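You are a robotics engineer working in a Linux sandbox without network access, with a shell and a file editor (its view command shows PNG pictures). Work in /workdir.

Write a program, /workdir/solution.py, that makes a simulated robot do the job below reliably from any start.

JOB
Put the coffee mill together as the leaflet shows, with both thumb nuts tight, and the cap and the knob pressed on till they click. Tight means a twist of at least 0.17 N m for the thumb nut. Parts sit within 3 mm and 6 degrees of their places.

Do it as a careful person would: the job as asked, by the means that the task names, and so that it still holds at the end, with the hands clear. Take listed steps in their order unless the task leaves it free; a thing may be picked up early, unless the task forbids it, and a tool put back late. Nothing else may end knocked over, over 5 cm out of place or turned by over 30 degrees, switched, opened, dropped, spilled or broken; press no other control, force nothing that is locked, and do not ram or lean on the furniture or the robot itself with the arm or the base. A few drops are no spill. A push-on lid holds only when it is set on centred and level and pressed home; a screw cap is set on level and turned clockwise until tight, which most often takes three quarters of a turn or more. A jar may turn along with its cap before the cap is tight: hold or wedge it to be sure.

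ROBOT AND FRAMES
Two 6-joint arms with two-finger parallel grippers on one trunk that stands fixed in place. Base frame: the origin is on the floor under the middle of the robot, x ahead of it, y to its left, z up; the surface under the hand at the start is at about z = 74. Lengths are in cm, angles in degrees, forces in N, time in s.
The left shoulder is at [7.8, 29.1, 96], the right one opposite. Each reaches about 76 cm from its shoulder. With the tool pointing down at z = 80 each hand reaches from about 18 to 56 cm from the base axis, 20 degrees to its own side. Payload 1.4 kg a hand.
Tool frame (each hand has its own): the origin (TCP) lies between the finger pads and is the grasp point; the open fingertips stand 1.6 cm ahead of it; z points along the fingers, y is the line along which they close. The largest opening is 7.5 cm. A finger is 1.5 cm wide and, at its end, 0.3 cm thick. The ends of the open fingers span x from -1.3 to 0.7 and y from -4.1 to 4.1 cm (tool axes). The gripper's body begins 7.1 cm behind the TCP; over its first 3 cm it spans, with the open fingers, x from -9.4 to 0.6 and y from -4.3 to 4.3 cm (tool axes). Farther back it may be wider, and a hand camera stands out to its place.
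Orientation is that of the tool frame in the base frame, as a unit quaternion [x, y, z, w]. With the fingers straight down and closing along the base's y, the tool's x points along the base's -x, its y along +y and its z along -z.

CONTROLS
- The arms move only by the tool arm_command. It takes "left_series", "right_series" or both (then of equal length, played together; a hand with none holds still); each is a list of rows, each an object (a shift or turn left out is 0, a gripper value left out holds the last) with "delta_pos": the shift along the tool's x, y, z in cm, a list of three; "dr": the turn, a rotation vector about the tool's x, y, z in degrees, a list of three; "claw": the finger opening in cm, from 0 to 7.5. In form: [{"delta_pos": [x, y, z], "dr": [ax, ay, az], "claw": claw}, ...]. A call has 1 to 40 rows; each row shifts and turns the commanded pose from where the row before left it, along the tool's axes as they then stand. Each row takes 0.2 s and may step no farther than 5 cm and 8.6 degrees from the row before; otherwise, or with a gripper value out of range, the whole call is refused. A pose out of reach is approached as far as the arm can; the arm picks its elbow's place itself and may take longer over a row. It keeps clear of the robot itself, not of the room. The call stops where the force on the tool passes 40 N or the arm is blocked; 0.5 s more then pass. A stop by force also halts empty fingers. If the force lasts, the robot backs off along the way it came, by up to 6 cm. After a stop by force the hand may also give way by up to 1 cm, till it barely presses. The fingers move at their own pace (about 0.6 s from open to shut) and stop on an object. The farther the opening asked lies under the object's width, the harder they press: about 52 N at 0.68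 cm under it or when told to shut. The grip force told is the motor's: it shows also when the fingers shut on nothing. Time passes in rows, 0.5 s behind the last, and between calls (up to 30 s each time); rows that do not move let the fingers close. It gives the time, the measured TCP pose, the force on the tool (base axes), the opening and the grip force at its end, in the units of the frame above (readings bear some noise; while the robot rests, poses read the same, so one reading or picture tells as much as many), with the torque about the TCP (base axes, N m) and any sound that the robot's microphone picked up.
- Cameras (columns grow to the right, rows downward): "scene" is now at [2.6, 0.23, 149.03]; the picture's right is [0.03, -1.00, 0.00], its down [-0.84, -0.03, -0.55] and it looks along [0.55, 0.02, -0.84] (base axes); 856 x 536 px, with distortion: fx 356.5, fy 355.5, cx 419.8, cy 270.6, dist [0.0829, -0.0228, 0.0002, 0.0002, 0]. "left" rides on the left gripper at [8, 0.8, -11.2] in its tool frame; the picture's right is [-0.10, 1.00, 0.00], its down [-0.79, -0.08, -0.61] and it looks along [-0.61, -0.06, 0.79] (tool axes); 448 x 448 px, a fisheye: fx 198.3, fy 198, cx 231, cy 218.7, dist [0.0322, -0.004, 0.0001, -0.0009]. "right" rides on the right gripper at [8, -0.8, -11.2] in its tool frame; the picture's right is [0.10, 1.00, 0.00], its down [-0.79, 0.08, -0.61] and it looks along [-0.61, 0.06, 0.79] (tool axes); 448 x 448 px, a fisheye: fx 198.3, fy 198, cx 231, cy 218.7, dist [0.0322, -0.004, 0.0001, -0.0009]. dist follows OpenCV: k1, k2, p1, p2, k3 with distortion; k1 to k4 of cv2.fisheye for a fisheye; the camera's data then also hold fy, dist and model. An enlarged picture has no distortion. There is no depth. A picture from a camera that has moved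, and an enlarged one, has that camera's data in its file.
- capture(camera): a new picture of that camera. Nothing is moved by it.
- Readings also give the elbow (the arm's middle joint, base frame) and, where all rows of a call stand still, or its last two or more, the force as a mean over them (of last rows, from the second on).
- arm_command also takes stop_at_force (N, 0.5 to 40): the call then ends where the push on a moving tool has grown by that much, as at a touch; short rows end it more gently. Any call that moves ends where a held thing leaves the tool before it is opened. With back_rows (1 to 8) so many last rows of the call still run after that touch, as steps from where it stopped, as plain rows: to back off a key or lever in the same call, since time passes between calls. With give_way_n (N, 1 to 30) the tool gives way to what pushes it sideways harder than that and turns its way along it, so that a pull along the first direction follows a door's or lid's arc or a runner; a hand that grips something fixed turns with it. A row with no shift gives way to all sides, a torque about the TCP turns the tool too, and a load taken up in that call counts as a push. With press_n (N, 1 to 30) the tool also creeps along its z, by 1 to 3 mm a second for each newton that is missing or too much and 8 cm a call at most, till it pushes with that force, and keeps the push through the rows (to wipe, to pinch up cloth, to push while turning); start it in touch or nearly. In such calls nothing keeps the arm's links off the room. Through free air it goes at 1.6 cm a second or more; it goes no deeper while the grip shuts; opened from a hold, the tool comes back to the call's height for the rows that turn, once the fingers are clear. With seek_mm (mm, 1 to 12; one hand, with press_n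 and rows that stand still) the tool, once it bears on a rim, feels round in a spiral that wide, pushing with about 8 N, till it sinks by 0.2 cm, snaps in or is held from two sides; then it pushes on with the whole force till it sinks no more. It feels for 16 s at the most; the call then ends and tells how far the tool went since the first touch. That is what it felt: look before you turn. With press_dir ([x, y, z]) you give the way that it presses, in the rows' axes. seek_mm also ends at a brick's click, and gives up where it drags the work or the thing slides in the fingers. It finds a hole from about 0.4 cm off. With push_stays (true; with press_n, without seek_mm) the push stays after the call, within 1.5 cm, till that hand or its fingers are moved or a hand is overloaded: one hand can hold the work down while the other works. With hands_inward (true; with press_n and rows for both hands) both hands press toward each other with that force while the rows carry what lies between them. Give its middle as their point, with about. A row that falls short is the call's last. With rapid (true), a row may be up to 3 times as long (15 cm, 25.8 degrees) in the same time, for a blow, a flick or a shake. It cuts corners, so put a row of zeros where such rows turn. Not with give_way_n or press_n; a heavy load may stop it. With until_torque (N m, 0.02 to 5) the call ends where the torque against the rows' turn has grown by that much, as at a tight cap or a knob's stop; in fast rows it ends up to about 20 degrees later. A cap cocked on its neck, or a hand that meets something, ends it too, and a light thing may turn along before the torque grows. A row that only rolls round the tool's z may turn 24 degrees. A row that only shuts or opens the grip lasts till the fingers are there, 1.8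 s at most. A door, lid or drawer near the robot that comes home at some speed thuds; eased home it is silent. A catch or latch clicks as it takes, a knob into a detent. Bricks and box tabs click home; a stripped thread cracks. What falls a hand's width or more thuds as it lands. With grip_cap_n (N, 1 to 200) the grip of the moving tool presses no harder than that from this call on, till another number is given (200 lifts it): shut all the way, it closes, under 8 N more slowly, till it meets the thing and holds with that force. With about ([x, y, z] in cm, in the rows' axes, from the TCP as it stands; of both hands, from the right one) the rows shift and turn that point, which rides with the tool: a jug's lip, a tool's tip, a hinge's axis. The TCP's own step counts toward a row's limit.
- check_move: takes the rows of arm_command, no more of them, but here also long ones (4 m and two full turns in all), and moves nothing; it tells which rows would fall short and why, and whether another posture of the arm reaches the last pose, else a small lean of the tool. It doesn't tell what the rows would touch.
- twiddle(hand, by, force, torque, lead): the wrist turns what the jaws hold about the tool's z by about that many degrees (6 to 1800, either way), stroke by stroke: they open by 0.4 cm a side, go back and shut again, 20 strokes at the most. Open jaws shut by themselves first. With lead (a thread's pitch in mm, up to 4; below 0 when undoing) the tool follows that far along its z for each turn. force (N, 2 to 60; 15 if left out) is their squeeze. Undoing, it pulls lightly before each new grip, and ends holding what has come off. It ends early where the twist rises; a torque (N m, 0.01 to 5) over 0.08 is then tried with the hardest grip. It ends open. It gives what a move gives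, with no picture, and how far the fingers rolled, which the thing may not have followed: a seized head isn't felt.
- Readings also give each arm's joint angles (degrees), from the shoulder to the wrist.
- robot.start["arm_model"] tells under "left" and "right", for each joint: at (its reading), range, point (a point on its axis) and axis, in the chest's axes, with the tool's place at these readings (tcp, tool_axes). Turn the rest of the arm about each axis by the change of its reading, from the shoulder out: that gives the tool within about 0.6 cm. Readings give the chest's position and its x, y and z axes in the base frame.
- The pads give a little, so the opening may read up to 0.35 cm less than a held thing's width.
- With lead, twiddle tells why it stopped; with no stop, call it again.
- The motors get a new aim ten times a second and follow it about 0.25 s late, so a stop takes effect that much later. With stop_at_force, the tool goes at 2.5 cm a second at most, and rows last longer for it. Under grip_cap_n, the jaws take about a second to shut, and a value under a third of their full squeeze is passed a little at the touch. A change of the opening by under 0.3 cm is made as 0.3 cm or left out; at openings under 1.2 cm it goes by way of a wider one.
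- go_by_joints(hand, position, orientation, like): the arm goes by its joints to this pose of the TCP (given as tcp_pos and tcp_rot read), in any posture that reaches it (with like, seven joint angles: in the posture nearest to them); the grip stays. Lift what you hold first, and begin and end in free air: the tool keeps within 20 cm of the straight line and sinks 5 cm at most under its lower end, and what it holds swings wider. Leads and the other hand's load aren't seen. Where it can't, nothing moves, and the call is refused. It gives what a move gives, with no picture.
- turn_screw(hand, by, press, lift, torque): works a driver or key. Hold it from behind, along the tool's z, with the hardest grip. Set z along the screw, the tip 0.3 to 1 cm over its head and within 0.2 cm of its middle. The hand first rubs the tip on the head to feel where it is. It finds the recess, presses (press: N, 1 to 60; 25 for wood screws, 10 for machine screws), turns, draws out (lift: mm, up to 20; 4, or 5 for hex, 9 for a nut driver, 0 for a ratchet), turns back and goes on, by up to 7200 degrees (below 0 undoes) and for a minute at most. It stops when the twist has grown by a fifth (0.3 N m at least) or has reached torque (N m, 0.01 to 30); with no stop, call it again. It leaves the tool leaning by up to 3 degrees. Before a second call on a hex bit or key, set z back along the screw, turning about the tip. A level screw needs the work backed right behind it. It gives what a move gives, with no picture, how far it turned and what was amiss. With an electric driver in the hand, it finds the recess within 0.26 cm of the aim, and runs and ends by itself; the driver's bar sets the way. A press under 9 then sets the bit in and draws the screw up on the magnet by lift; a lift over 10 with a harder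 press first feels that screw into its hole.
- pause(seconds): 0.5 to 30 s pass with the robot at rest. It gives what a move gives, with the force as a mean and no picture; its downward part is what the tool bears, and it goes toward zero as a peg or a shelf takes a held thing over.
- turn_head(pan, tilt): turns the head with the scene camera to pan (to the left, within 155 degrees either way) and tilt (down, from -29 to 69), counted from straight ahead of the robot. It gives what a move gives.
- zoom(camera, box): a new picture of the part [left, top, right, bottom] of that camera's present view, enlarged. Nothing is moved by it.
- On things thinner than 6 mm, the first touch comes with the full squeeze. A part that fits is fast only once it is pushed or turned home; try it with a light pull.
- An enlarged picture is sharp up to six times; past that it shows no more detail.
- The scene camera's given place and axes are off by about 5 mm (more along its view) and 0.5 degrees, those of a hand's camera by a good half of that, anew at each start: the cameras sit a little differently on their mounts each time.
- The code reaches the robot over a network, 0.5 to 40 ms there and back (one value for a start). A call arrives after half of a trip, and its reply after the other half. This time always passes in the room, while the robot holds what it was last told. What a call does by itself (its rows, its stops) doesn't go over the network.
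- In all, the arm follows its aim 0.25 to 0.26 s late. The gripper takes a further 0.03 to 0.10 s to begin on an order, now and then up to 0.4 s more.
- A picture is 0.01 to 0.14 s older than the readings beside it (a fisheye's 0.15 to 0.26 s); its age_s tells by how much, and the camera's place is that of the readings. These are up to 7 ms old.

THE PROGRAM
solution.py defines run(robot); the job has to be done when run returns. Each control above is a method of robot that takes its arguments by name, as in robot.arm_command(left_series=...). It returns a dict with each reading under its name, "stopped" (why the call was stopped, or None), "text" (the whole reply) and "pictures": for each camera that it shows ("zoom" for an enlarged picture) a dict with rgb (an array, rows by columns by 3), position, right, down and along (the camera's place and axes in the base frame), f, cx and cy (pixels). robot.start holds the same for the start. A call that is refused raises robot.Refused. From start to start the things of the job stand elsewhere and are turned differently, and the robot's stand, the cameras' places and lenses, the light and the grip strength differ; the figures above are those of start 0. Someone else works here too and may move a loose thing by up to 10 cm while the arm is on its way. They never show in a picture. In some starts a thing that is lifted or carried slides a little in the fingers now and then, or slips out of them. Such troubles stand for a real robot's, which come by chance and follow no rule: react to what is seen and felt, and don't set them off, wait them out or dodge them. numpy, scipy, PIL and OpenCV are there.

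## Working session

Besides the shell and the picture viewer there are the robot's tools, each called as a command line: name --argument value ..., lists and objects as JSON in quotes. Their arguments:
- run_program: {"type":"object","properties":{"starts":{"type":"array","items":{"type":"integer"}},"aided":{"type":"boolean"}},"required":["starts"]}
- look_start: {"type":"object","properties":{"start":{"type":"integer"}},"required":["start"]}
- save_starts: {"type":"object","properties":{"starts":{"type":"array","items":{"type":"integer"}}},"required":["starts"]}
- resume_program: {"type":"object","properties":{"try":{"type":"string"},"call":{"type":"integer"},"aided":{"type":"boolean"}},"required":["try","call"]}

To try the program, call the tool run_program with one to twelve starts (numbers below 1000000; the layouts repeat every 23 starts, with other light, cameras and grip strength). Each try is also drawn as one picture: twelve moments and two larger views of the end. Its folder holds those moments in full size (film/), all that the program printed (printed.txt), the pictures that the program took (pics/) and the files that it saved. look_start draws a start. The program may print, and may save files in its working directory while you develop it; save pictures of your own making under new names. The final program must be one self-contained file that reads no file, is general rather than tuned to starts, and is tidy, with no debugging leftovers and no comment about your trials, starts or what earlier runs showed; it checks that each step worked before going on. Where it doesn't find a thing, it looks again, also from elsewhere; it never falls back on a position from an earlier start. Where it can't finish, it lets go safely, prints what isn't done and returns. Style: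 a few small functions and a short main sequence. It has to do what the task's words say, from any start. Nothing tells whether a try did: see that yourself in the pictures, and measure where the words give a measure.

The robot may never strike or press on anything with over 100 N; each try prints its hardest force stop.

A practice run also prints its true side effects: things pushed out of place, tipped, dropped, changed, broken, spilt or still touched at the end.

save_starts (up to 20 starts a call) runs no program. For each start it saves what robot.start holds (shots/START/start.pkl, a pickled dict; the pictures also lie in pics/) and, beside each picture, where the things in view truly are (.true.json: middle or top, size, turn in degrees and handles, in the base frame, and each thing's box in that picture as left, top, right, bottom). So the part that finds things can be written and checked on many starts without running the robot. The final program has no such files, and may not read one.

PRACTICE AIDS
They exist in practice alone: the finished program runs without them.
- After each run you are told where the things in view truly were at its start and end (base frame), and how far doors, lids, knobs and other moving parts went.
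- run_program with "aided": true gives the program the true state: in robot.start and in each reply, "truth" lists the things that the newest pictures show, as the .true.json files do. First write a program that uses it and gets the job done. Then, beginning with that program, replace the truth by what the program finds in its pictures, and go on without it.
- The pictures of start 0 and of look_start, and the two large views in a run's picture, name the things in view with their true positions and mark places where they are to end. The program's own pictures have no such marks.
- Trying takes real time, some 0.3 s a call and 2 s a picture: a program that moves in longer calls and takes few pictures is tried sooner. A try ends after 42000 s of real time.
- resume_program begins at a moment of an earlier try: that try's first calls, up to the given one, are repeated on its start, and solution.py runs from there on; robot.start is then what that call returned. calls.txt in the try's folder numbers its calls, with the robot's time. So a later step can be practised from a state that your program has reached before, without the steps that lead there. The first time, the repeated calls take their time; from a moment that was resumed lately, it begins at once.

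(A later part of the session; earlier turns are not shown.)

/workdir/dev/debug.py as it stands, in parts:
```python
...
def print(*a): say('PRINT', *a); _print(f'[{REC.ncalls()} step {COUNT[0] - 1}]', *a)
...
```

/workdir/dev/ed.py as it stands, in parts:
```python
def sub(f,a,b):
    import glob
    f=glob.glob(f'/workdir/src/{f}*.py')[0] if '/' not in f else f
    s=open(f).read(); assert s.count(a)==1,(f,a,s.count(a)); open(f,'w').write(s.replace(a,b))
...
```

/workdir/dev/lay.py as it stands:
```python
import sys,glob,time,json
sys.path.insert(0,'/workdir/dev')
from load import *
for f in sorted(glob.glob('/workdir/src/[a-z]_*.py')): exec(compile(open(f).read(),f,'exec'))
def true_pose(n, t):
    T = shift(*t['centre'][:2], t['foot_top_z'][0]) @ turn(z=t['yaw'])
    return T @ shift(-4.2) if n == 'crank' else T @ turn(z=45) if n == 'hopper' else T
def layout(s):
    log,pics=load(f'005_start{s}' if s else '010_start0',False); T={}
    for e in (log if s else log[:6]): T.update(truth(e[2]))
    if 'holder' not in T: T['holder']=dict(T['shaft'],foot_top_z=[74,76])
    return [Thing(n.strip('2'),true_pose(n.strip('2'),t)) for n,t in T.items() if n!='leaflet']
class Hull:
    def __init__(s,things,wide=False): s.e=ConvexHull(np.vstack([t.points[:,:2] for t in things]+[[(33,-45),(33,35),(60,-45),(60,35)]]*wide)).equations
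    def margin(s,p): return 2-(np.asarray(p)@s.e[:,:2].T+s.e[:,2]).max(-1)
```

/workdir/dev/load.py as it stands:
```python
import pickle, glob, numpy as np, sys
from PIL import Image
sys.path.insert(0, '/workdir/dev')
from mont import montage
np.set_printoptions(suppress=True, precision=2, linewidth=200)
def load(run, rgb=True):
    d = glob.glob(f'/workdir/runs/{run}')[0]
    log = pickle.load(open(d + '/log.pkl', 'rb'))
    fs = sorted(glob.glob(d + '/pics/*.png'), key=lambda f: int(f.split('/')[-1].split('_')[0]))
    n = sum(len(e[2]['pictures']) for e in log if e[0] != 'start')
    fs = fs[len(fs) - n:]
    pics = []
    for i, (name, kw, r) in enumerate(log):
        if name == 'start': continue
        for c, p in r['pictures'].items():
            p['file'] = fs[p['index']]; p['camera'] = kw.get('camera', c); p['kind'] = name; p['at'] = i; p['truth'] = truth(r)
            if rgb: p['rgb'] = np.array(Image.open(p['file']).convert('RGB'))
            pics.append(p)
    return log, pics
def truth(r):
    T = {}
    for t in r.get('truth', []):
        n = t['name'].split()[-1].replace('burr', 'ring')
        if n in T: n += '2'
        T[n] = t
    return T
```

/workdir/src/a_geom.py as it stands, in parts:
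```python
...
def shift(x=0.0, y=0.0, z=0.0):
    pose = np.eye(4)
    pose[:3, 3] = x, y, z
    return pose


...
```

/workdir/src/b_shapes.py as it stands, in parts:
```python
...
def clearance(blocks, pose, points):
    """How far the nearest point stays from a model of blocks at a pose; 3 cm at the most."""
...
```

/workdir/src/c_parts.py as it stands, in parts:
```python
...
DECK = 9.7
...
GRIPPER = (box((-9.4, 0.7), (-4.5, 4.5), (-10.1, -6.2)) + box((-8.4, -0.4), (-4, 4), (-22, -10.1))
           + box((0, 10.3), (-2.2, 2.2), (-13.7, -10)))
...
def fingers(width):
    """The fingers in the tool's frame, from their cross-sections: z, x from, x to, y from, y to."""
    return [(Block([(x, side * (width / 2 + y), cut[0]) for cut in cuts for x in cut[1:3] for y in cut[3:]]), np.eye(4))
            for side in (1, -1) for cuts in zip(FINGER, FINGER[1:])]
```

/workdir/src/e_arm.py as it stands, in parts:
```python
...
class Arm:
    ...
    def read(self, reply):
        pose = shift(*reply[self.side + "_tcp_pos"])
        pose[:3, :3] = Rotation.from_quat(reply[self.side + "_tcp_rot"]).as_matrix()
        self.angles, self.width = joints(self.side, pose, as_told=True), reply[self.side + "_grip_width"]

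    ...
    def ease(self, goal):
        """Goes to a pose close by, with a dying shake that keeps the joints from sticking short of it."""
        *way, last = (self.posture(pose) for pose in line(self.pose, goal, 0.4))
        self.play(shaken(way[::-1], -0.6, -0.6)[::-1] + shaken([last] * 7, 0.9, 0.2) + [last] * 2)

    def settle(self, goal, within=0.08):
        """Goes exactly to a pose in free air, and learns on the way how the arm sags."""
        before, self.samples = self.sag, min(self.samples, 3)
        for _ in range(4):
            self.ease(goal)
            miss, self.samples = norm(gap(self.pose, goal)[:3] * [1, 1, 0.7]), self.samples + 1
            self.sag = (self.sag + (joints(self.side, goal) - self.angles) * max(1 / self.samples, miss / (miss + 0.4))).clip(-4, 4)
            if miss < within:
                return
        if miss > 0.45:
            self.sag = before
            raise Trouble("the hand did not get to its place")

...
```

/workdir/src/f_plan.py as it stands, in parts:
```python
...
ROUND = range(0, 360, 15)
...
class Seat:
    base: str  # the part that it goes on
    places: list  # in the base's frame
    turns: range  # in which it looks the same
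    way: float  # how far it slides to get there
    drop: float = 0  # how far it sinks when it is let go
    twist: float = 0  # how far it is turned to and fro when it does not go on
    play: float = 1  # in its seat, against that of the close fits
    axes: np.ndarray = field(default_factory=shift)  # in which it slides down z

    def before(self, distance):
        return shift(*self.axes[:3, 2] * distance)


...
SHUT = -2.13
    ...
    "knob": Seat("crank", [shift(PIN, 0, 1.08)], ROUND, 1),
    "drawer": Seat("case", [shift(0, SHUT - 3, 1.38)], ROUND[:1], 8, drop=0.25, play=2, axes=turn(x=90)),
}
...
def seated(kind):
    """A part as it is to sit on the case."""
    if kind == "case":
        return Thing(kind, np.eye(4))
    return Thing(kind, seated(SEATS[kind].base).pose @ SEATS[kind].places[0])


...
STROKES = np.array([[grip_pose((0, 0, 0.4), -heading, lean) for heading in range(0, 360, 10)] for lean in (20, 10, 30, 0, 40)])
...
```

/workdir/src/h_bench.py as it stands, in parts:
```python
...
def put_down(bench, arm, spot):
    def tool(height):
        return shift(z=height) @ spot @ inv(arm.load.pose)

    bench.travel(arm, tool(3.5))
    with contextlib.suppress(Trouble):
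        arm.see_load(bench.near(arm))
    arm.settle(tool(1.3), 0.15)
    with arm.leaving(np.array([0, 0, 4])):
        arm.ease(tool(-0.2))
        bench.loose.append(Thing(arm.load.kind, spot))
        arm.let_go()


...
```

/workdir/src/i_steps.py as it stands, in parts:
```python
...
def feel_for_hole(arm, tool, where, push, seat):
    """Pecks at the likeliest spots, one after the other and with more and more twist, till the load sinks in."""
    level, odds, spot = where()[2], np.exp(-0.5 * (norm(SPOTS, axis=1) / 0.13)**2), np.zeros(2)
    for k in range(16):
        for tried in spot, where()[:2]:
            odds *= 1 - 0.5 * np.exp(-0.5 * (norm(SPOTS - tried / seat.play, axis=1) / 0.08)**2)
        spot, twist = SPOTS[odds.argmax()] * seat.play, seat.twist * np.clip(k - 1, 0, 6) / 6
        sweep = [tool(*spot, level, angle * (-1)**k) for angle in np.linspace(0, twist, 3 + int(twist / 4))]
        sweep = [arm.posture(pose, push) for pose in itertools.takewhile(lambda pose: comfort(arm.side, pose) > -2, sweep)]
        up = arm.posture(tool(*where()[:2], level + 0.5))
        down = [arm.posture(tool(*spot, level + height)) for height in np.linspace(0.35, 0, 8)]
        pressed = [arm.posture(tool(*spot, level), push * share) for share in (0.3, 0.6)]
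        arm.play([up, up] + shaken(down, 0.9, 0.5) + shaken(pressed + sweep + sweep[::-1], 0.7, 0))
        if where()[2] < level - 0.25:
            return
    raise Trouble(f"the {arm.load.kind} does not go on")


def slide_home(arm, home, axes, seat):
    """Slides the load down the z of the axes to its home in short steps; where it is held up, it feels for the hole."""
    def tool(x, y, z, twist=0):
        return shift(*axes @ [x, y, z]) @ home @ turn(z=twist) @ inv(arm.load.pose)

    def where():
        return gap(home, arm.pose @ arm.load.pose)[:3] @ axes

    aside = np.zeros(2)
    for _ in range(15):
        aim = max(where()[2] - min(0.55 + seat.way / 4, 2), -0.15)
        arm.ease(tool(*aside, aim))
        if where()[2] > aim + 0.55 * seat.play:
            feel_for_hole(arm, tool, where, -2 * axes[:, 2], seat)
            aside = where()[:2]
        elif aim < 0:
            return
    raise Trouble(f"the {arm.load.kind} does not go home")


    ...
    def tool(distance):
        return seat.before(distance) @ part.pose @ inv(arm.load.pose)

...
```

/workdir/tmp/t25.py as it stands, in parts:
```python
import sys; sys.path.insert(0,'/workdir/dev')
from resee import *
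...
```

```bash
cd /workdir && cat src/j_main.py && cat src/c_parts.py && cat tmp/mix.py && cat dev/ed.py
```

```text
# ---------------------------------------------------------------- the job

STEPS = [
    ("looking the case over", learn_arms), ("setting the case within reach", set_case),
    ("the shaft", fit, "shaft"), ("the ring burr", fit, "ring"), ("the hopper", fit, "hopper"),
    ("the first nut", fit, "nut"), ("tightening it", tighten), ("the second nut", fit, "nut"), ("tightening it", tighten),
    ("the lid", fit, "lid"), ("the spacer", fit, "spacer"), ("the crank", fit, "crank"),
    ("the cap", fit, "cap"), ("pressing it on", press_cap), ("the knob", fit, "knob"), ("pressing it on", press_knob),
    ("the drawer", fit, "drawer"), ("shutting it", shut_drawer),
]


def attempt(bench, step, *details):
    """Does a step; after trouble it tries again: once with the part in hand, then with a new look and another grip."""
    bench.tried = []
    for again in range(7):
        try:
            if again > 1:
                put_back(bench)
            if (again or not bench.mill) and not any(arm.load for arm in bench.arms.values()):
                survey(bench)
            step(bench, *details)
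            return True
        except Trouble as trouble:
            print("Trouble:", trouble)
            while bench.tried:
                bench.tried.pop().dislike += 5
    return False


def run(robot):
    bench = Bench(robot)
    for k, (_, *step) in enumerate(STEPS):
        if not attempt(bench, *step):
            print("Not done:", ", ".join(name for name, *_ in STEPS[k:]))
            break
    for last in put_back, Bench.park:
        with contextlib.suppress(Trouble):
            last(bench)
# ---------------------------------------------------------------- the parts, each standing on z = 0

DECK = 9.7
STUD = [(0, DECK), (0.285, DECK), (0.285, 11.36), (0.22, 11.5), (0, 11.5)]
MODEL = {
    "case": box((-6.6, 6.6), (-6.6, 6.6), (8.57, DECK)) + box((-6.77, 6.77), (-6.77, 6.77), (0.4, 1.13))
    + box((-5.8, 5.8), (-5.8, 5.8), (5.28, 8.57)) + box((-5.8, -2.9), (-5.8, 5.8), (1.13, 5.28))
    + box((2.9, 5.8), (-5.8, 5.8), (1.13, 5.28)) + box((-5.7, 5.7), (4.2, 5.8), (1.13, 5.28))
    + box((-2.5, 2.5), (-5.81, -5.5), (6.07, 7.67)) + turned([(2.35, DECK), (0, DECK + 0.01)])
    + turned(STUD, [2], 5, 5) + turned(STUD, [2], -5, -5),
    "holder": box((-3, 3), (-3, 3), (0, 2)),
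    "shaft": turned([(0, 0), (0.3, 0), (0.3, 1), (0.8, 1), (0.8, 2.6), (1.3, 2.6), (1.3, 3.05), (0.55, 5.13),
                     (0.445, 5.13), (0.445, 11.2), (0, 11.2)], [6]) + box((-0.29, 0.29), (-0.29, 0.29), (11.2, 12.45))
    + turned([(0, 12.45), (0.245, 12.45), (0.245, 13.3), (0.16, 13.4), (0, 13.4)], [2]),
    "ring": turned([(1.635, 0), (1.92, 0), (2.016, 0.12), (2.016, 2.8), (1.635, 2.8), (1.2, 1.4)], [0, 1, 5]),
    "hopper": turned([(1.6, 0), (2.5, 0), (2.5, 1.25), (3.593, 2.99), (3.593, 4.6), (3.287, 4.6), (3.287, 2.99),
                      (1.6, 1.25)], [0, 2, 3, 6, 7])
    + turned([(0.484, 3), (0.947, 3), (0.947, 4), (0.484, 4)], [0, 1])
    + box((2.3, 8.167), (-1.09, 1.09), (0, 0.36)) + turned([(0.378, 0.36), (0, 0.37)], x=7.08)
    + box((-8.167, -2.3), (-1.09, 1.09), (0, 0.36)) + turned([(0.378, 0.36), (0, 0.37)], x=-7.08),
    "nut": turned([(0.326, 0), (0.73, 0), (0.73, 0.41), (1.209, 0.41), (1.209, 1.39), (0.326, 1.39)], [0]),
    "lid": turned([(0.505, 0), (2.9, 0), (2.9, 0.28), (3.504, 0.28), (3.504, 0.706), (1.198, 0.706), (1.198, 1.71),
                   (0.505, 1.71)], [0]),
    "spacer": turned([(0.479, 0), (0.896, 0), (0.896, 1.02), (0.479, 1.02)], [0]),
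    "crank": box((-0.887, 0.887), (-0.887, 0.887), (0, 1.136)) + box((-0.344, 0.344), (-0.344, 0.344), (0.8, 1.138))
    + box((0.7, 7.4), (-0.576, 0.576), (0.04, 0.713))
    + turned([(0, 0), (1.087, 0), (1.087, 0.88), (0.29, 0.88), (0.29, 1.98), (0.21, 2.08), (0, 2.08)], [4], x=8.21),
    "cap": turned([(0, 0), (0.785, 0), (0.785, 1.096), (0.71, 1.452), (0.333, 1.772), (0, 1.772)], [3, 4]),
    "knob": turned([(0, 0), (0.775, 0), (0.993, 0.873), (1.446, 1.955), (1.446, 2.829), (0.897, 3.436), (0, 3.436)], [2, 3]),
    "drawer": box((-2.745, 2.745), (-3.9, 6.06), (0, 3.6)) + box((-2.415, 2.415), (-3.34, 5.73), (3.3, 3.602))
    + box((-3.145, 3.145), (-4.28, -3.67), (0.06, 4.29)) + posed(tube(0, 0.87, 5.2, 6.06), shift(z=2.08) @ turn(x=90)),
    "leaflet": posed(box((0, 0.1), (-21, 21), (0, 29.7)), turn(y=33)),
}
SURFACE = {kind: surface(model, 1.5 if kind == "leaflet" else 0.6) for kind, model in MODEL.items()}
FALLS = {"shaft": [turn(y=96)], "ring": [turn(y=90)], "nut": [turn(y=90), turn(y=180)], "spacer": [turn(y=90)],
         "crank": [turn(x=90), turn(x=-90)], "cap": [turn(y=90)], "knob": [turn(y=71)]}  # how a part may lie after a slip


def at_rest(kind, pose):
    """A part that is turned like this, moved till it rests on z = 0 with its middle over the origin."""
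    own = carry(pose, corners(MODEL[kind]))
    return shift(*-own.min(0) - np.ptp(own, axis=0) * [0.5, 0.5, 0]) @ pose


def rests(kind, fallen=True):
    """The ways in which a part can rest on the table."""
    return [at_rest(kind, pose) for pose in [np.eye(4)] * (kind != "shaft") + FALLS.get(kind, []) * fallen]


@dataclass(eq=False)
class Thing:
    """A part at a pose, with the parts that are mounted on it; their poses are in its frame."""
    kind: str
    pose: np.ndarray
    parts: list = field(default_factory=list)

    @property
    def model(self):
        return MODEL[self.kind] + [shape for part in self.parts for shape in part.shapes]

    @property
    def shapes(self):
        return posed(self.model, self.pose)

    @property
    def points(self):
        return carry(self.pose, np.vstack([SURFACE[self.kind], *(part.points for part in self.parts)]))

    @property
    def middle(self):
        return (corners(self.shapes).min(0) + corners(self.shapes).max(0)) / 2

    def count(self, kind):
        return sum(part.kind == kind for part in self.parts)

    def part(self, kind):
        return [part for part in self.parts if part.kind == kind][-1]


def lying(thing):
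    return bool(tilt(thing.pose) > 45)


def askew(thing):
    return bool(tilt(thing.pose) > 3)


def rest_of(thing):
    return min(rests(thing.kind), key=lambda rest: norm(rest[2, :3] - thing.pose[2, :3]))


def points_of(things, *left_out):
    return np.vstack([np.zeros((0, 3))] + [thing.points for thing in things if thing not in left_out])


FINGER = [(1.6, -0.557, 0.626, 0, 0.291), (-1.014, -2.636, 0.624, 0.048, 0.739), (-6, -7.5, 0.696, 0.401, 2.744)]
PALM = box((-9.4, 0.6), (-4.3, 4.3), (-10.1, -6.5))
GRIPPER = (box((-9.4, 0.7), (-4.5, 4.5), (-10.1, -6.2)) + box((-8.4, -0.4), (-4, 4), (-22, -10.1))
           + box((0, 10.3), (-2.2, 2.2), (-13.7, -10)))
FOREARM_SHAPE, WRIST_SHAPE = box((-4, 4), (-4, 4), (0, FOREARM + 3)), box((-4, 4), (-4, 4), (0, WRIST_LINK + 3))


def fingers(width):
    """The fingers in the tool's frame, from their cross-sections: z, x from, x to, y from, y to."""
    return [(Block([(x, side * (width / 2 + y), cut[0]) for cut in cuts for x in cut[1:3] for y in cut[3:]]), np.eye(4))
            for side in (1, -1) for cuts in zip(FINGER, FINGER[1:])]



import os
N = int((re.findall(r'start(\d+)', os.getcwd()) or [0])[0])
if 200 <= N < 300:
    SKIP = [6, 8, 14, 15, 16, 17]; RNG = np.random.default_rng(N); TODO = ['shaft'] * (N % 3 == 0)
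    def lay(bench, thing, rest):
        global ways_to_lay
        others = [o for o in bench.things if o is not thing]; w = ways_to_lay; ways_to_lay = lambda t: [rest]
        spots = free_spots(thing, others, bench.table)[0]; ways_to_lay = w
        seg = np.linspace(place(thing.pose), place(bench.mill.pose), 9)[:, :2]
        spots = np.array([s for s in spots if norm(seg - place(s)[:2], axis=1).min() < 12 and bench.table.margin(place(s)[:2]) > 8])
        for s in RNG.permutation(spots)[:900]:
            plan = plan_carry(thing, [[s]], points_of(others), 2)
            if plan:
                pick_up(bench, bench.use(plan[0]), thing, plan[1]); put_down(bench, bench.arms[plan[0]], s); t = bench.loose.pop()
                print(f"LAID {t.kind} {t.middle[:2].round().tolist()}"); survey(bench); return True
        print('cannot lay', thing.kind)
    def fit2(bench, kind):
        if kind in TODO and not (kind == 'nut' and TODO.count('nut') + bench.mill.count('nut') < 2):
            TODO.remove(kind); thing = [t for t in bench.loose if t.kind == kind][0]
            if lay(bench, thing, at_rest(kind, turn(*rotvec(FALLS[kind][N % 2 if kind == 'crank' else 0]) * (1 if kind == 'shaft' else 0.82)))):
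                if kind in ('shaft', ['spacer', 'cap', 'crank', ''][N % 4]): print('RAKE', kind); draw_closer(bench, [t for t in bench.loose if t.kind == kind][0])
                for t in [t for t in bench.loose if t.kind == 'nut' and 'nut' not in TODO and 45 < tilt(t.pose) < 135]: lay(bench, t, at_rest(kind, turn(y=160)))
        fit(bench, kind)
    STEPS = [(n, fit2 if f is fit else f, *a) for n, f, *a in STEPS]

import os
N = int((re.findall(r'start(\d+)', os.getcwd()) or [0])[0])
if N >= 300:
    SKIP = [6, 8]; RNG = np.random.default_rng(N); TODO = {'ring', 'hopper', 'nut', 'lid', 'spacer', 'crank', 'cap', 'knob', 'drawer'} | ({'shaft'} if N % 2 else set())
    _play = Arm.play
    def play(arm, postures, claw=None, **o):
        if arm.load and arm.load.kind in TODO and sys._getframe(2).f_code.co_name == 'approach':
            kind = arm.load.kind; TODO.remove(kind); k = int(RNG.integers(2, max(3, int(0.85 * (len(postures) - 4))))); P = tool_pose(arm.side, postures[k]) @ arm.load.pose
            arm.hold(None); k0 = max(k - 30, 0); k0 and _play(arm, postures[:k0]); cmd = REC.arm_command
            def slip(**kw): kw[arm.side + '_series'][k - k0]['claw'] = min(arm.width + 1.2, 7.5); return cmd(**kw)
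            REC.arm_command = slip; _play(arm, postures[k0:k + 4]); del REC.arm_command; REC.pause(seconds=2)
            tr = [t for t in REC.capture(camera='scene')['truth'] if t['name'].split()[-1].replace('burr', 'ring') == kind]
            raise Trouble(f"TEST DROP {kind} z{P[2, 3] - 74:.0f} {[(np.round(t['centre']).astype(int).tolist(), t.get('tilt')) for t in tr]}")
        return _play(arm, postures, claw, **o)
    Arm.play = play
    _attempt2 = attempt
    def attempt(*a):
        try: return _attempt2(*a) or print('STEP FAILED') or COUNT[0] > 3
        except IndexError: return True
    _top, LOST = look_on_top, Counter()
    def look_on_top(bench, kind):
        LOST[kind] += 1
        if LOST[kind] > 2: print('GIVE UP', kind); raise IndexError
        _top(bench, kind)
def sub(f,a,b):
    import glob
    f=glob.glob(f'/workdir/src/{f}*.py')[0] if '/' not in f else f
    s=open(f).read(); assert s.count(a)==1,(f,a,s.count(a)); open(f,'w').write(s.replace(a,b))
def redef(f,start,end,new):
    import glob
    f=glob.glob(f'/workdir/src/{f}*.py')[0] if '/' not in f else f
    s=open(f).read(); a=s.index(start); b=s.index(end,a+1) if end else len(s); open(f,'w').write(s[:a]+new+s[b:])
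```

```bash
cd /workdir && cp -r src old/src_v8 && cat tmp/t26.py && cat > tmp/e1.py <<'EOF'
import sys; sys.path.insert(0,'/workdir/dev')
from ed import *
sub('f','''    drop: float = 0  # how far it sinks when it is let go
''','''    drop: float = 0  # how far it sinks when it is let go; below 0 it is pressed down on its way
    step: float = 0  # how much higher it comes in, to be set down on a ledge before it slides
''')
sub('f','''        return shift(*self.axes[:3, 2] * distance)
''','''        return shift(*self.axes[:3, 2] * distance) @ shift(z=self.step * (distance > self.way))
''')
sub('f','''[shift(0, SHUT - 3, 1.38)], ROUND[:1], 8, drop=0.25, play=2,''','''[shift(0, SHUT - 3, 0.9)], ROUND[:1], 6.8, drop=-0.23, step=0.85, play=2,''')
sub('i','''        if where()[2] < level - 0.25:''','''        if where()[2] < level - 0.25 * seat.play:''')
sub('i','''    for _ in range(15):
        aim = max(where()[2] - min(0.55 + seat.way / 4, 2), -0.15)
        arm.ease(tool(*aside, aim))
        if where()[2] > aim + 0.55 * seat.play:
            feel_for_hole(arm, tool, where, -2 * axes[:, 2], seat)
''','''    if seat.step:
        arm.ease(tool(*aside, seat.way))
    for _ in range(20):
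        aim = max(where()[2] - min(0.55 + seat.way / 4, 1.4), -0.15)
        arm.ease(tool(*aside, aim))
        if where()[2] > aim + 0.25 + 0.3 * seat.play:
            feel_for_hole(arm, tool, where, -2 * seat.play * axes[:, 2], seat)
''')
sub('e','''    def settle(self, goal, within=0.08):''','''    def settle(self, goal, within=0.08, at_worst=0.45):''')
sub('e','''        if miss > 0.45:
            self.sag = before''','''        if miss > at_worst:
            self.sag = before''')
sub('h','''    arm.settle(tool(1.3), 0.15)
''','''    arm.settle(tool(1.3), 0.15, at_worst=3)
''')
EOF
python tmp/e1.py; sed -n 1,80p dev/debug.py
```

```text
import glob,re,numpy as np,sys
for f in sorted(glob.glob(f'/workdir/runs/{sys.argv[1]}/log.txt')):
    t=open(f).read(); out=[]
    for k in (6,8):
        if f'STEP {k} ' not in t: continue
        s=t.split(f'STEP {k} ')[1].split('STEP')[0]
        z=[float(m.split()[2]) for m in re.findall(r'follow 1 \[([^\]]*)\]',s)]; w=[float(x) for x in re.findall(r'grip \(0,\) ([\d.]+)',s)]
        if z: out.append(f'n{len(z)} z {np.median(z):.2f} {min(z):.2f} w {max(w):.2f} '+' '.join(re.findall(r'screwed (.*)',s)))
    if out: print(f.split('/')[-2],' | '.join(out))
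# ---- dev only: logging wrappers
import pickle, time, traceback, base64, sys, zlib
np.set_printoptions(suppress=True, precision=2, linewidth=250, floatmode='fixed')
LOG = []
def say(*a):
    LOG.append(f'[{REC.ncalls()} {REC.t:.0f}s] ' + ' '.join(str(x) for x in a))
class Rec:
    def __init__(s, robot):
        s.robot, s.start, s.Refused, s.log, s.npic, s.truth, s.t, s.base = robot, robot.start, robot.Refused, [], 0, {}, 0, 0
        s.keep('start', {}, robot.start)
    def keep(s, name, kw, r):
        e = {k: v for k, v in r.items() if k != 'pictures'}; s.t = r.get('t', s.t)
        e['pictures'] = {c: {k: v for k, v in p.items() if k != 'rgb'} for c, p in r['pictures'].items()}
        if name != 'start':
            for p in e['pictures'].values():
                p['index'] = s.npic; s.npic += 1
        if r['pictures']: s.last = r.get('truth', [])
        s.log.append((name, kw, e))
        skip = ('t: ', 'tcp_', 'contact_force', 'wrist_torque', 'grip_width', 'grip_force', 'joint angles', 'elbow', 'chest', 'head pan', 'joints allow', 'mean force', 'stops so far')
        if name in ('arm_command', 'go_by_joints'):
            for l in r['text'].split('\n'):
                if l and not any(k in l[:26] for k in skip): say('  >>', l[:170])
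    def __getattr__(s, name):
        def call(**kw):
            r = getattr(s.robot, name)(**kw); s.keep(name, kw, r); return r
        return call
    def note(s, what, **kw): s.log.append(('note', dict(what=what, **kw), {'pictures': {}}))
    def ncalls(s): return s.base + sum(1 for e in s.log if e[0] not in ('note', 'start'))
def true_things():
    out = []
    for t in REC.last:
        n = t['name'].split()[-1].replace('burr', 'ring')
        if n not in MODEL or n == 'leaflet': continue
        T = shift(*t['centre'][:2], t['foot_top_z'][0]) @ turn(z=t['yaw'])
        th = Thing(n, T @ shift(-4.2) if n == 'crank' else T @ turn(z=45) if n == 'hopper' else T); th.tilt = t.get('tilt'); out.append(th)
    return out
def plain(t): return (t.kind, t.pose.copy(), [plain(p) for p in t.parts])
def unplain(t): return Thing(t[0], t[1], [unplain(p) for p in t[2]])
def wrap_fn(name, before=None, after=None, owner=None):
    f = getattr(owner, name) if owner else globals()[name]
    def g(*a, **k):
        if before: before(*a, **k)
        r = f(*a, **k)
        if after: after(r, *a, **k)
        return r
    setattr(owner, name, g) if owner else globals().__setitem__(name, g)
LAST = {}
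wrap_fn('refine', after=lambda r, model, pose, pictures, spread, others=(), *a, **k: LAST.update(fit=r, pic=pictures[0], others=others, model=model))
def show():
    pic, fit = LAST['pic'], LAST['fit']; im = (255 * (pic.rgb / 255.)**0.7).astype(np.uint8).copy()
    for u in pic.trace(LAST['model'], fit.pose, LAST['others'], 6)[0]: cv2.circle(im, tuple(np.round(u * 16).astype(int)), 9, (0, 255, 0), -1, cv2.LINE_AA, 4)
    cv2.imwrite(f'v{REC.ncalls():04d}.jpg', im[::-1, ::-1, ::-1], [cv2.IMWRITE_JPEG_QUALITY, 90])
_see = Arm.see
def see(arm, thing, spread, *a, **k):
    try: return _see(arm, thing, spread, *a, **k)
    finally:
        fit = LAST['fit']; show(); who = sys._getframe(1).f_code.co_name
        REC.note('see', side=arm.side, who=who, thing=plain(thing), fit=fit.pose, share=fit.share, cam=LAST['pic'].pose, tool=arm.pose, width=arm.width, load=arm.load and plain(arm.load), things=[plain(t) for t in BENCH.things], spread=np.array(spread), errors=ERRORS[arm.side].copy(), q=arm.angles.copy())
        say(f'  {who} {arm.side[0]} {thing.kind} {fit.share:.2f}', gap(thing.pose, fit.pose), ERRORS[arm.side].round(1).tolist() if who == 'watch' else '')
Arm.see = see
wrap_fn('find_fingers', after=lambda r, a: (show(), say('fingers', a.side, round(LAST['fit'].share, 2), place(a.mount))), owner=Arm)
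wrap_fn('ease', after=lambda r, a, goal: say('    ease', sys._getframe(2).f_code.co_name, gap(goal, a.pose)), owner=Arm)
wrap_fn('grip', after=lambda r, a, *w: say('    grip', w, a.width), owner=Arm)
wrap_fn('pick_up', before=lambda b, a, t, g, *x: say('pick', a.side, t.kind, place(t.pose), 'lean', round(180 - tilt(t.pose @ g.pose)), 'w', g.width, 'q', joints(a.side, t.pose @ g.pose).round()))
wrap_fn('put_down', before=lambda b, a, s: say('put down', place(s), round(yaw(s))))
wrap_fn('choose_site', after=lambda r, *a: say('site', place(r), round(yaw(r))))
wrap_fn('feel_for_hole', before=lambda a, tool, where, *x: say('  FEEL at', where()), after=lambda r, a, tool, where, *x: say('  found at', where()))
wrap_fn('follow', after=lambda r, a, p, *x, **k: sys._getframe(2).f_code.co_name in ('screw_down', 'wrench', 'press_cap') and 'claw' not in k and say('    follow', len(p), gap(p[-1], a.pose), r[a.side + '_wrist_torque'][2], r[a.side + '_contact_force'], a.width), owner=Arm)
wrap_fn('screw_down', after=lambda r, a, nut, s, l: say('  screwed', l, round(nut.pose[2, 3], 3)))
def tell_truth(*a):
    th = true_things(); case = [t for t in th if t.kind == 'case']
    if case: say('  TRUE case', gap(BENCH.mill.pose, case[0].pose)[[0, 1, 2, 5]], *[f'{t.kind}{place(inv(case[0].pose) @ t.pose).round(1).tolist()}y{yaw(inv(case[0].pose) @ t.pose):.0f}t{t.tilt}' for t in th if t.kind != 'case' and (t.tilt or norm(gap(t.pose, case[0].pose)[:2]) < 9.5)])
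wrap_fn('check_seated', after=tell_truth)
wrap_fn('overview', after=lambda r, *a: LAST.update(overview=r.picture))
def closer(r, view, kind, spots, *a):
    if not r: return print('closer: no', kind, np.mean(spots, 0).round().tolist())
    fit = LAST['fit'] = refine(r.model, r.pose, [LAST['pic']], np.array([.01] * 6), view.hidden); show(); REC.note('closer', thing=plain(r), result=plain(r), cam=LAST['pic'].pose, things=[plain(t) for t in BENCH.things])
    print('closer', r.kind, r.middle.round(1).tolist(), f'tilt {tilt(r.pose):.0f} axis {bearing(r.pose[:, 2]):.0f} share {fit.share:.2f}')
wrap_fn('look_closer', after=closer, owner=View)
def surveyed(r, bench):
```

```bash
cd /workdir && diff -r src old/src_v8; python tmp/t26.py '04[0-3]*' | head -40
```

```text
diff -r src/e_arm.py old/src_v8/e_arm.py
110c110
<     def settle(self, goal, within=0.08, at_worst=0.45):
---
>     def settle(self, goal, within=0.08):
119c119
<         if miss > at_worst:
---
>         if miss > 0.45:
diff -r src/f_plan.py old/src_v8/f_plan.py
63,64c63
<     drop: float = 0  # how far it sinks when it is let go; below 0 it is pressed down on its way
<     step: float = 0  # how much higher it comes in, to be set down on a ledge before it slides
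---
>     drop: float = 0  # how far it sinks when it is let go
70c69
<         return shift(*self.axes[:3, 2] * distance) @ shift(z=self.step * (distance > self.way))
---
>         return shift(*self.axes[:3, 2] * distance)
85c84
<     "drawer": Seat("case", [shift(0, SHUT - 3, 0.9)], ROUND[:1], 6.8, drop=-0.23, step=0.85, play=2, axes=turn(x=90)),
---
>     "drawer": Seat("case", [shift(0, SHUT - 3, 1.38)], ROUND[:1], 8, drop=0.25, play=2, axes=turn(x=90)),
diff -r src/h_bench.py old/src_v8/h_bench.py
132c132
<     arm.settle(tool(1.3), 0.15, at_worst=3)
---
>     arm.settle(tool(1.3), 0.15)
diff -r src/i_steps.py old/src_v8/i_steps.py
162c162
<         if where()[2] < level - 0.25 * seat.play:
---
>         if where()[2] < level - 0.25:
176,179c176,177
<     if seat.step:
<         arm.ease(tool(*aside, seat.way))
<     for _ in range(20):
<         aim = max(where()[2] - min(0.55 + seat.way / 4, 1.4), -0.15)
---
>     for _ in range(15):
>         aim = max(where()[2] - min(0.55 + seat.way / 4, 2), -0.15)
181,182c179,180
<         if where()[2] > aim + 0.25 + 0.3 * seat.play:
<             feel_for_hole(arm, tool, where, -2 * seat.play * axes[:, 2], seat)
---
>         if where()[2] > aim + 0.55 * seat.play:
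>             feel_for_hole(arm, tool, where, -2 * axes[:, 2], seat)
041_start101 n23 z 0.07 -0.02 w 2.27 130 10.098
041_start78 n21 z 0.07 -0.07 w 2.26 130 10.106 | n31 z -0.25 -0.34 w 2.30 100 10.034
043_start101 n20 z 0.05 -0.07 w 2.27 130 10.108 | n30 z -0.23 -0.33 w 2.55 100 10.394 100 9.709
043_start102 n29 z -0.23 -0.30 w 2.22 100 10.027 | n19 z -0.02 -0.12 w 2.27 170 10.116
043_start103 n18 z 0.01 -0.11 w 2.16 180 10.088 | n29 z -0.30 -0.39 w 2.27 100 10.039
```

```bash
cd /workdir && cat dev/calls.py; grep -n "STEP 8" -A22 runs/043_start101/log.txt | cut -c1-150 | tail -17
```

```text
"""calls.py run a b [names]: readings by call from log.pkl"""
import sys; sys.path.insert(0,'/workdir/dev')
from lay import *
run,a,b=sys.argv[1],int(sys.argv[2]),int(sys.argv[3]); names=sys.argv[4:]
n=0
for name,kw,r in pickle.load(open(f'/workdir/runs/{run}/log.pkl','rb')):
    if name not in('note','start'): n+=1
    if name=='zoom': last=truth(r)
    if not a<=n<=b: continue
    if name=='arm_command':
        s='left' if 'left_series' in kw else 'right'
        extra=[l[:110] for l in r['text'].split('\n') if any(k in l for k in('heard','left the tool','out of reach'))]
        print(n,s[0],len(kw[s+'_series']),np.round(r[s+'_tcp_pos'],1).tolist(),np.round(r[s+'_contact_force']).astype(int).tolist(),r[s+'_grip_width'],r['stopped'] or '',*extra)
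    if name=='note' and kw['what']=='see':
        print(n,kw['who'],kw['thing'][0],round(kw['share'],2),place(kw['fit']).round(1).tolist(),round(yaw(kw['fit'])),gap(kw['thing'][1],kw['fit']).round(1).tolist(),*[(k,last[k]['centre'],last[k]['yaw'],last[k]['tilt']) for k in names if k in last])
    if name=='note' and kw['what']=='overview': print(n,'SURVEY',*[(t[0],place(t[1]).round(1).tolist(),round(yaw(t[1]) if tilt(t[1])<45 else bearing(t[1][:,2])),round(tilt(t[1]))) for t in kw['things'] if t[0] in names])
242-[311 762s]     grip (0,) 2.2
243-[312 766s]     follow 13 [-0.03 -0.13 -0.14 -0.12  0.29  0.87] 0.06 [-2.7, 0.0, 2.6] 2.13
244-[313 766s]     follow 1 [-0.05 -0.15 -0.08 -0.11  0.18  0.18] 0.02 [1.4, -0.6, -0.1] 2.13
245-[315 772s]     grip (0,) 2.2
246-[316 775s]     follow 13 [-0.04 -0.13 -0.32  0.10  0.52  1.33] 0.16 [-1.7, -3.1, 2.0] 2.13
247-[317 776s]     follow 1 [-0.03 -0.04 -0.24 -0.01  0.41  0.98] 0.14 [5.6, 0.9, 0.9] 2.13
248-[319 782s]     grip (0,) 2.24
249-[320 785s]     follow 13 [-0.10 -0.13 -0.26 -0.12  0.41  0.41] -0.02 [-0.9, -0.7, 3.2] 2.13
250-[321 786s]     follow 1 [-0.14 -0.10 -0.20 -0.23  0.29  0.52] 0.0 [-0.7, -0.2, 0.4] 2.13
251-[323 791s]     grip (0,) 2.24
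252-[324 794s]     follow 13 [-0.29 -0.17 -0.30 -0.47  0.86  0.98] 0.11 [3.1, -0.9, 3.0] 2.13
253-[325 795s]     follow 1 [-0.31 -0.18 -0.23 -0.36  0.98  0.86] 0.07 [0.0, 0.8, -1.1] 2.13
254-[327 801s]     grip (0,) 2.24
255-[328 804s]     follow 13 [-0.29 -0.17 -0.29 -0.24  0.86  0.86] 0.14 [4.2, -0.3, 3.3] 2.13
256-[329 805s]     follow 1 [-0.34 -0.13 -0.25 -0.35  0.98  0.75] 0.08 [-3.7, -0.8, -0.2] 2.13
257-[331 810s]     grip (0,) 2.24
258-[332 813s]     follow 13 [-0.30 -0.15 -0.31 -0.24  0.64  1.09] 0.07 [-1.6, 0.8, 3.8] 2.13
```

```bash
cd /workdir && python dev/calls.py 043_start101 308 345 | cut -c1-80; grep -n "^\[310 \|^\[309 " runs/043_start101/log.txt | cut -c1-120
```

```text
308 watch case 0.72 [43.8, -29.9, 73.9] -179 [0.2, 0.2, -0.0, 0.1, -0.4, 0.6]
309 r 14 [48.5, -25.2, 88.1] [-2, 0, 0] 3.25 
310 r 14 [48.4, -25.2, 85.8] [-1, -1, -1] 3.25 
311 r 2 [48.4, -25.2, 85.8] [-2, 0, 0] 2.2 
312 r 14 [48.3, -25.1, 85.9] [-3, 0, 3] 2.13 
313 r 2 [48.3, -25.1, 85.9] [1, -1, 0] 2.13 
314 r 17 [48.4, -25.2, 85.6] [2, 0, 0] 3.25 
315 r 2 [48.4, -25.2, 85.6] [1, -1, 0] 2.2 
316 r 14 [48.3, -25.1, 85.7] [-2, -3, 2] 2.13 
317 r 2 [48.3, -25.0, 85.8] [6, 1, 1] 2.13 
318 r 17 [48.5, -25.3, 85.7] [3, 0, -1] 3.33 
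319 r 2 [48.5, -25.3, 85.7] [1, 0, 0] 2.24 
320 r 14 [48.2, -25.1, 85.8] [-1, -1, 3] 2.13 
321 r 2 [48.2, -25.0, 85.8] [-1, 0, 0] 2.13 
322 r 17 [48.4, -25.4, 85.6] [0, 0, 0] 3.36 
323 r 2 [48.4, -25.4, 85.7] [1, 0, 0] 2.24 
324 r 14 [48.0, -25.1, 85.7] [3, -1, 3] 2.13 
325 r 2 [48.0, -25.1, 85.8] [0, 1, -1] 2.13 
326 r 17 [48.4, -25.3, 85.7] [1, 0, 0] 3.33 
327 r 2 [48.4, -25.3, 85.7] [2, 0, 0] 2.24 
328 r 14 [48.0, -25.1, 85.7] [4, 0, 3] 2.13 
329 r 2 [48.0, -25.1, 85.8] [-4, -1, 0] 2.13 
330 r 17 [48.5, -25.3, 85.7] [0, 1, -1] 3.36 
331 r 2 [48.4, -25.3, 85.6] [1, 0, 0] 2.24 
332 r 14 [48.0, -25.1, 85.7] [-2, 1, 4] 2.13 
333 r 2 [48.0, -25.0, 85.8] [-4, -1, 0] 2.13 
334 r 17 [48.4, -25.2, 85.6] [3, 0, 0] 3.36 
335 r 2 [48.4, -25.2, 85.6] [2, 0, 1] 2.24 
336 r 14 [48.2, -25.1, 85.7] [-3, -1, 2] 2.13 
337 r 2 [48.2, -25.0, 85.8] [2, -1, 0] 2.13 
338 r 17 [48.3, -25.2, 85.7] [2, 0, 0] 3.36 
339 r 2 [48.4, -25.2, 85.6] [0, 0, 0] 2.24 
340 r 14 [48.2, -25.1, 85.7] [-2, -1, 3] 2.13 
341 r 2 [48.2, -25.0, 85.8] [2, 0, 0] 2.13 
342 r 17 [48.0, -25.2, 85.7] [1, 1, 0] 3.18 
343 r 2 [47.8, -25.2, 85.8] [1, 0, 1] 2.17 
344 r 14 [47.4, -25.0, 85.8] [1, 0, 4] 2.13 
345 r 2 [47.4, -25.0, 85.8] [-6, 0, -1] 2.13 
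240:[309 758s]     ease settle [ 0.04  0.02 -0.02 -0.03 -0.00  0.23]
241:[310 761s]     ease tighten [-0.10  0.01 -0.08 -0.13  0.23 -0.16]
```

```bash
cd /workdir && cat > tmp/t27.py <<'EOF'
import glob,re,numpy as np,sys
out=[]
for f in sorted(glob.glob(f'/workdir/runs/{sys.argv[1]}/log.txt')):
    t=open(f).read()
    for m in re.finditer(r'screwed (\d+) [\d.]+\n(?:.*\n){0,3}?.*watch . case [\d.]+ \[([^\]]*)\]',t):
        g=[float(x) for x in m.group(2).split()]
        out.append((int(m.group(1)),round(float(np.hypot(g[0],g[1])),1),round(g[5],1)))
print(sorted(out))
EOF
python tmp/t27.py '0[2-4]*'
cat > tmp/t28.py <<'EOF'
import sys; sys.path.insert(0,'/workdir/dev')
from lay import *
hand=fingers(3.3)+GRIPPER; pts=np.vstack([seated(k).points for k in('shaft','hopper')]); pts=pts[pts[:,2]>DECK+1]
for l,row in zip((20,10,30,0,40),STROKES):
    print(l,' '.join(f'{min(clearance(hand,shift(5,5,10.3)@p,pts),9):.1f}' for p in row))
EOF
python tmp/t28.py
```

```text
[(90, 0.2, 0.4), (90, 0.2, 0.7), (100, 0.1, 0.3), (100, 0.1, 0.4), (100, 0.1, 0.9), (100, 0.2, -0.5), (100, 0.2, 0.2), (100, 0.2, 0.8), (100, 0.2, 1.0), (100, 0.3, -0.4), (100, 0.5, -1.4), (100, 4.8, 5.0), (110, 0.1, -0.3), (110, 0.1, -0.1), (110, 0.1, 0.4), (110, 0.4, -7.6), (110, 0.5, -5.5), (120, 0.0, -1.4), (120, 0.0, -0.2), (120, 0.1, 0.5), (120, 0.2, -0.5), (120, 0.3, -2.2), (130, 0.2, 0.2), (130, 0.2, 0.4), (130, 0.2, 0.5), (130, 0.3, 0.2), (130, 0.3, 0.7), (130, 0.3, 0.7), (160, 0.1, -0.2), (160, 0.1, -0.0), (160, 0.1, 0.1), (160, 0.2, 0.1), (170, 0.1, -0.1), (170, 0.2, 0.2), (170, 0.2, 0.3), (170, 0.3, -0.7), (180, 0.2, -0.1)]
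20 0.3 0.2 0.2 0.3 0.7 0.8 0.8 0.6 0.5 0.5 0.6 1.0 1.4 1.6 1.6 1.4 1.0 0.6 0.4 0.5 0.5 0.8 0.8 0.6 0.3 0.1 0.2 0.3 0.5 1.0 1.4 1.6 1.5 1.3 1.0 0.4
10 0.6 0.4 0.3 0.4 0.6 0.7 0.6 0.3 0.1 0.0 0.1 0.3 0.7 0.8 0.9 0.7 0.3 0.1 0.0 0.0 0.3 0.6 0.7 0.6 0.4 0.3 0.4 0.5 0.9 1.5 1.9 2.1 2.1 1.9 1.5 1.0
30 -0.2 -0.1 0.0 0.2 0.7 0.9 0.9 0.7 0.8 0.9 1.2 1.6 2.0 2.2 2.2 2.0 1.6 1.1 0.9 0.8 0.8 0.9 0.9 0.7 0.2 -0.0 -0.1 -0.1 0.0 0.4 0.7 1.0 1.0 0.7 0.4 0.0
0 0.9 0.7 0.5 0.5 0.6 0.6 0.4 0.0 -0.4 -0.4 -0.4 -0.4 -0.2 -0.2 -0.2 -0.2 -0.4 -0.4 -0.3 -0.3 0.0 0.4 0.6 0.6 0.5 0.6 0.8 1.0 1.4 2.0 2.5 2.7 2.7 2.4 2.0 1.4
40 -0.6 -0.5 -0.2 0.2 0.7 1.0 1.0 0.9 1.0 1.2 1.5 2.1 2.5 2.7 2.7 2.5 2.1 1.5 1.1 1.0 0.9 1.0 1.0 0.7 0.2 -0.2 -0.4 -0.6 -0.7 -0.6 -0.3 -0.1 -0.1 -0.2 -0.6 -0.7
```

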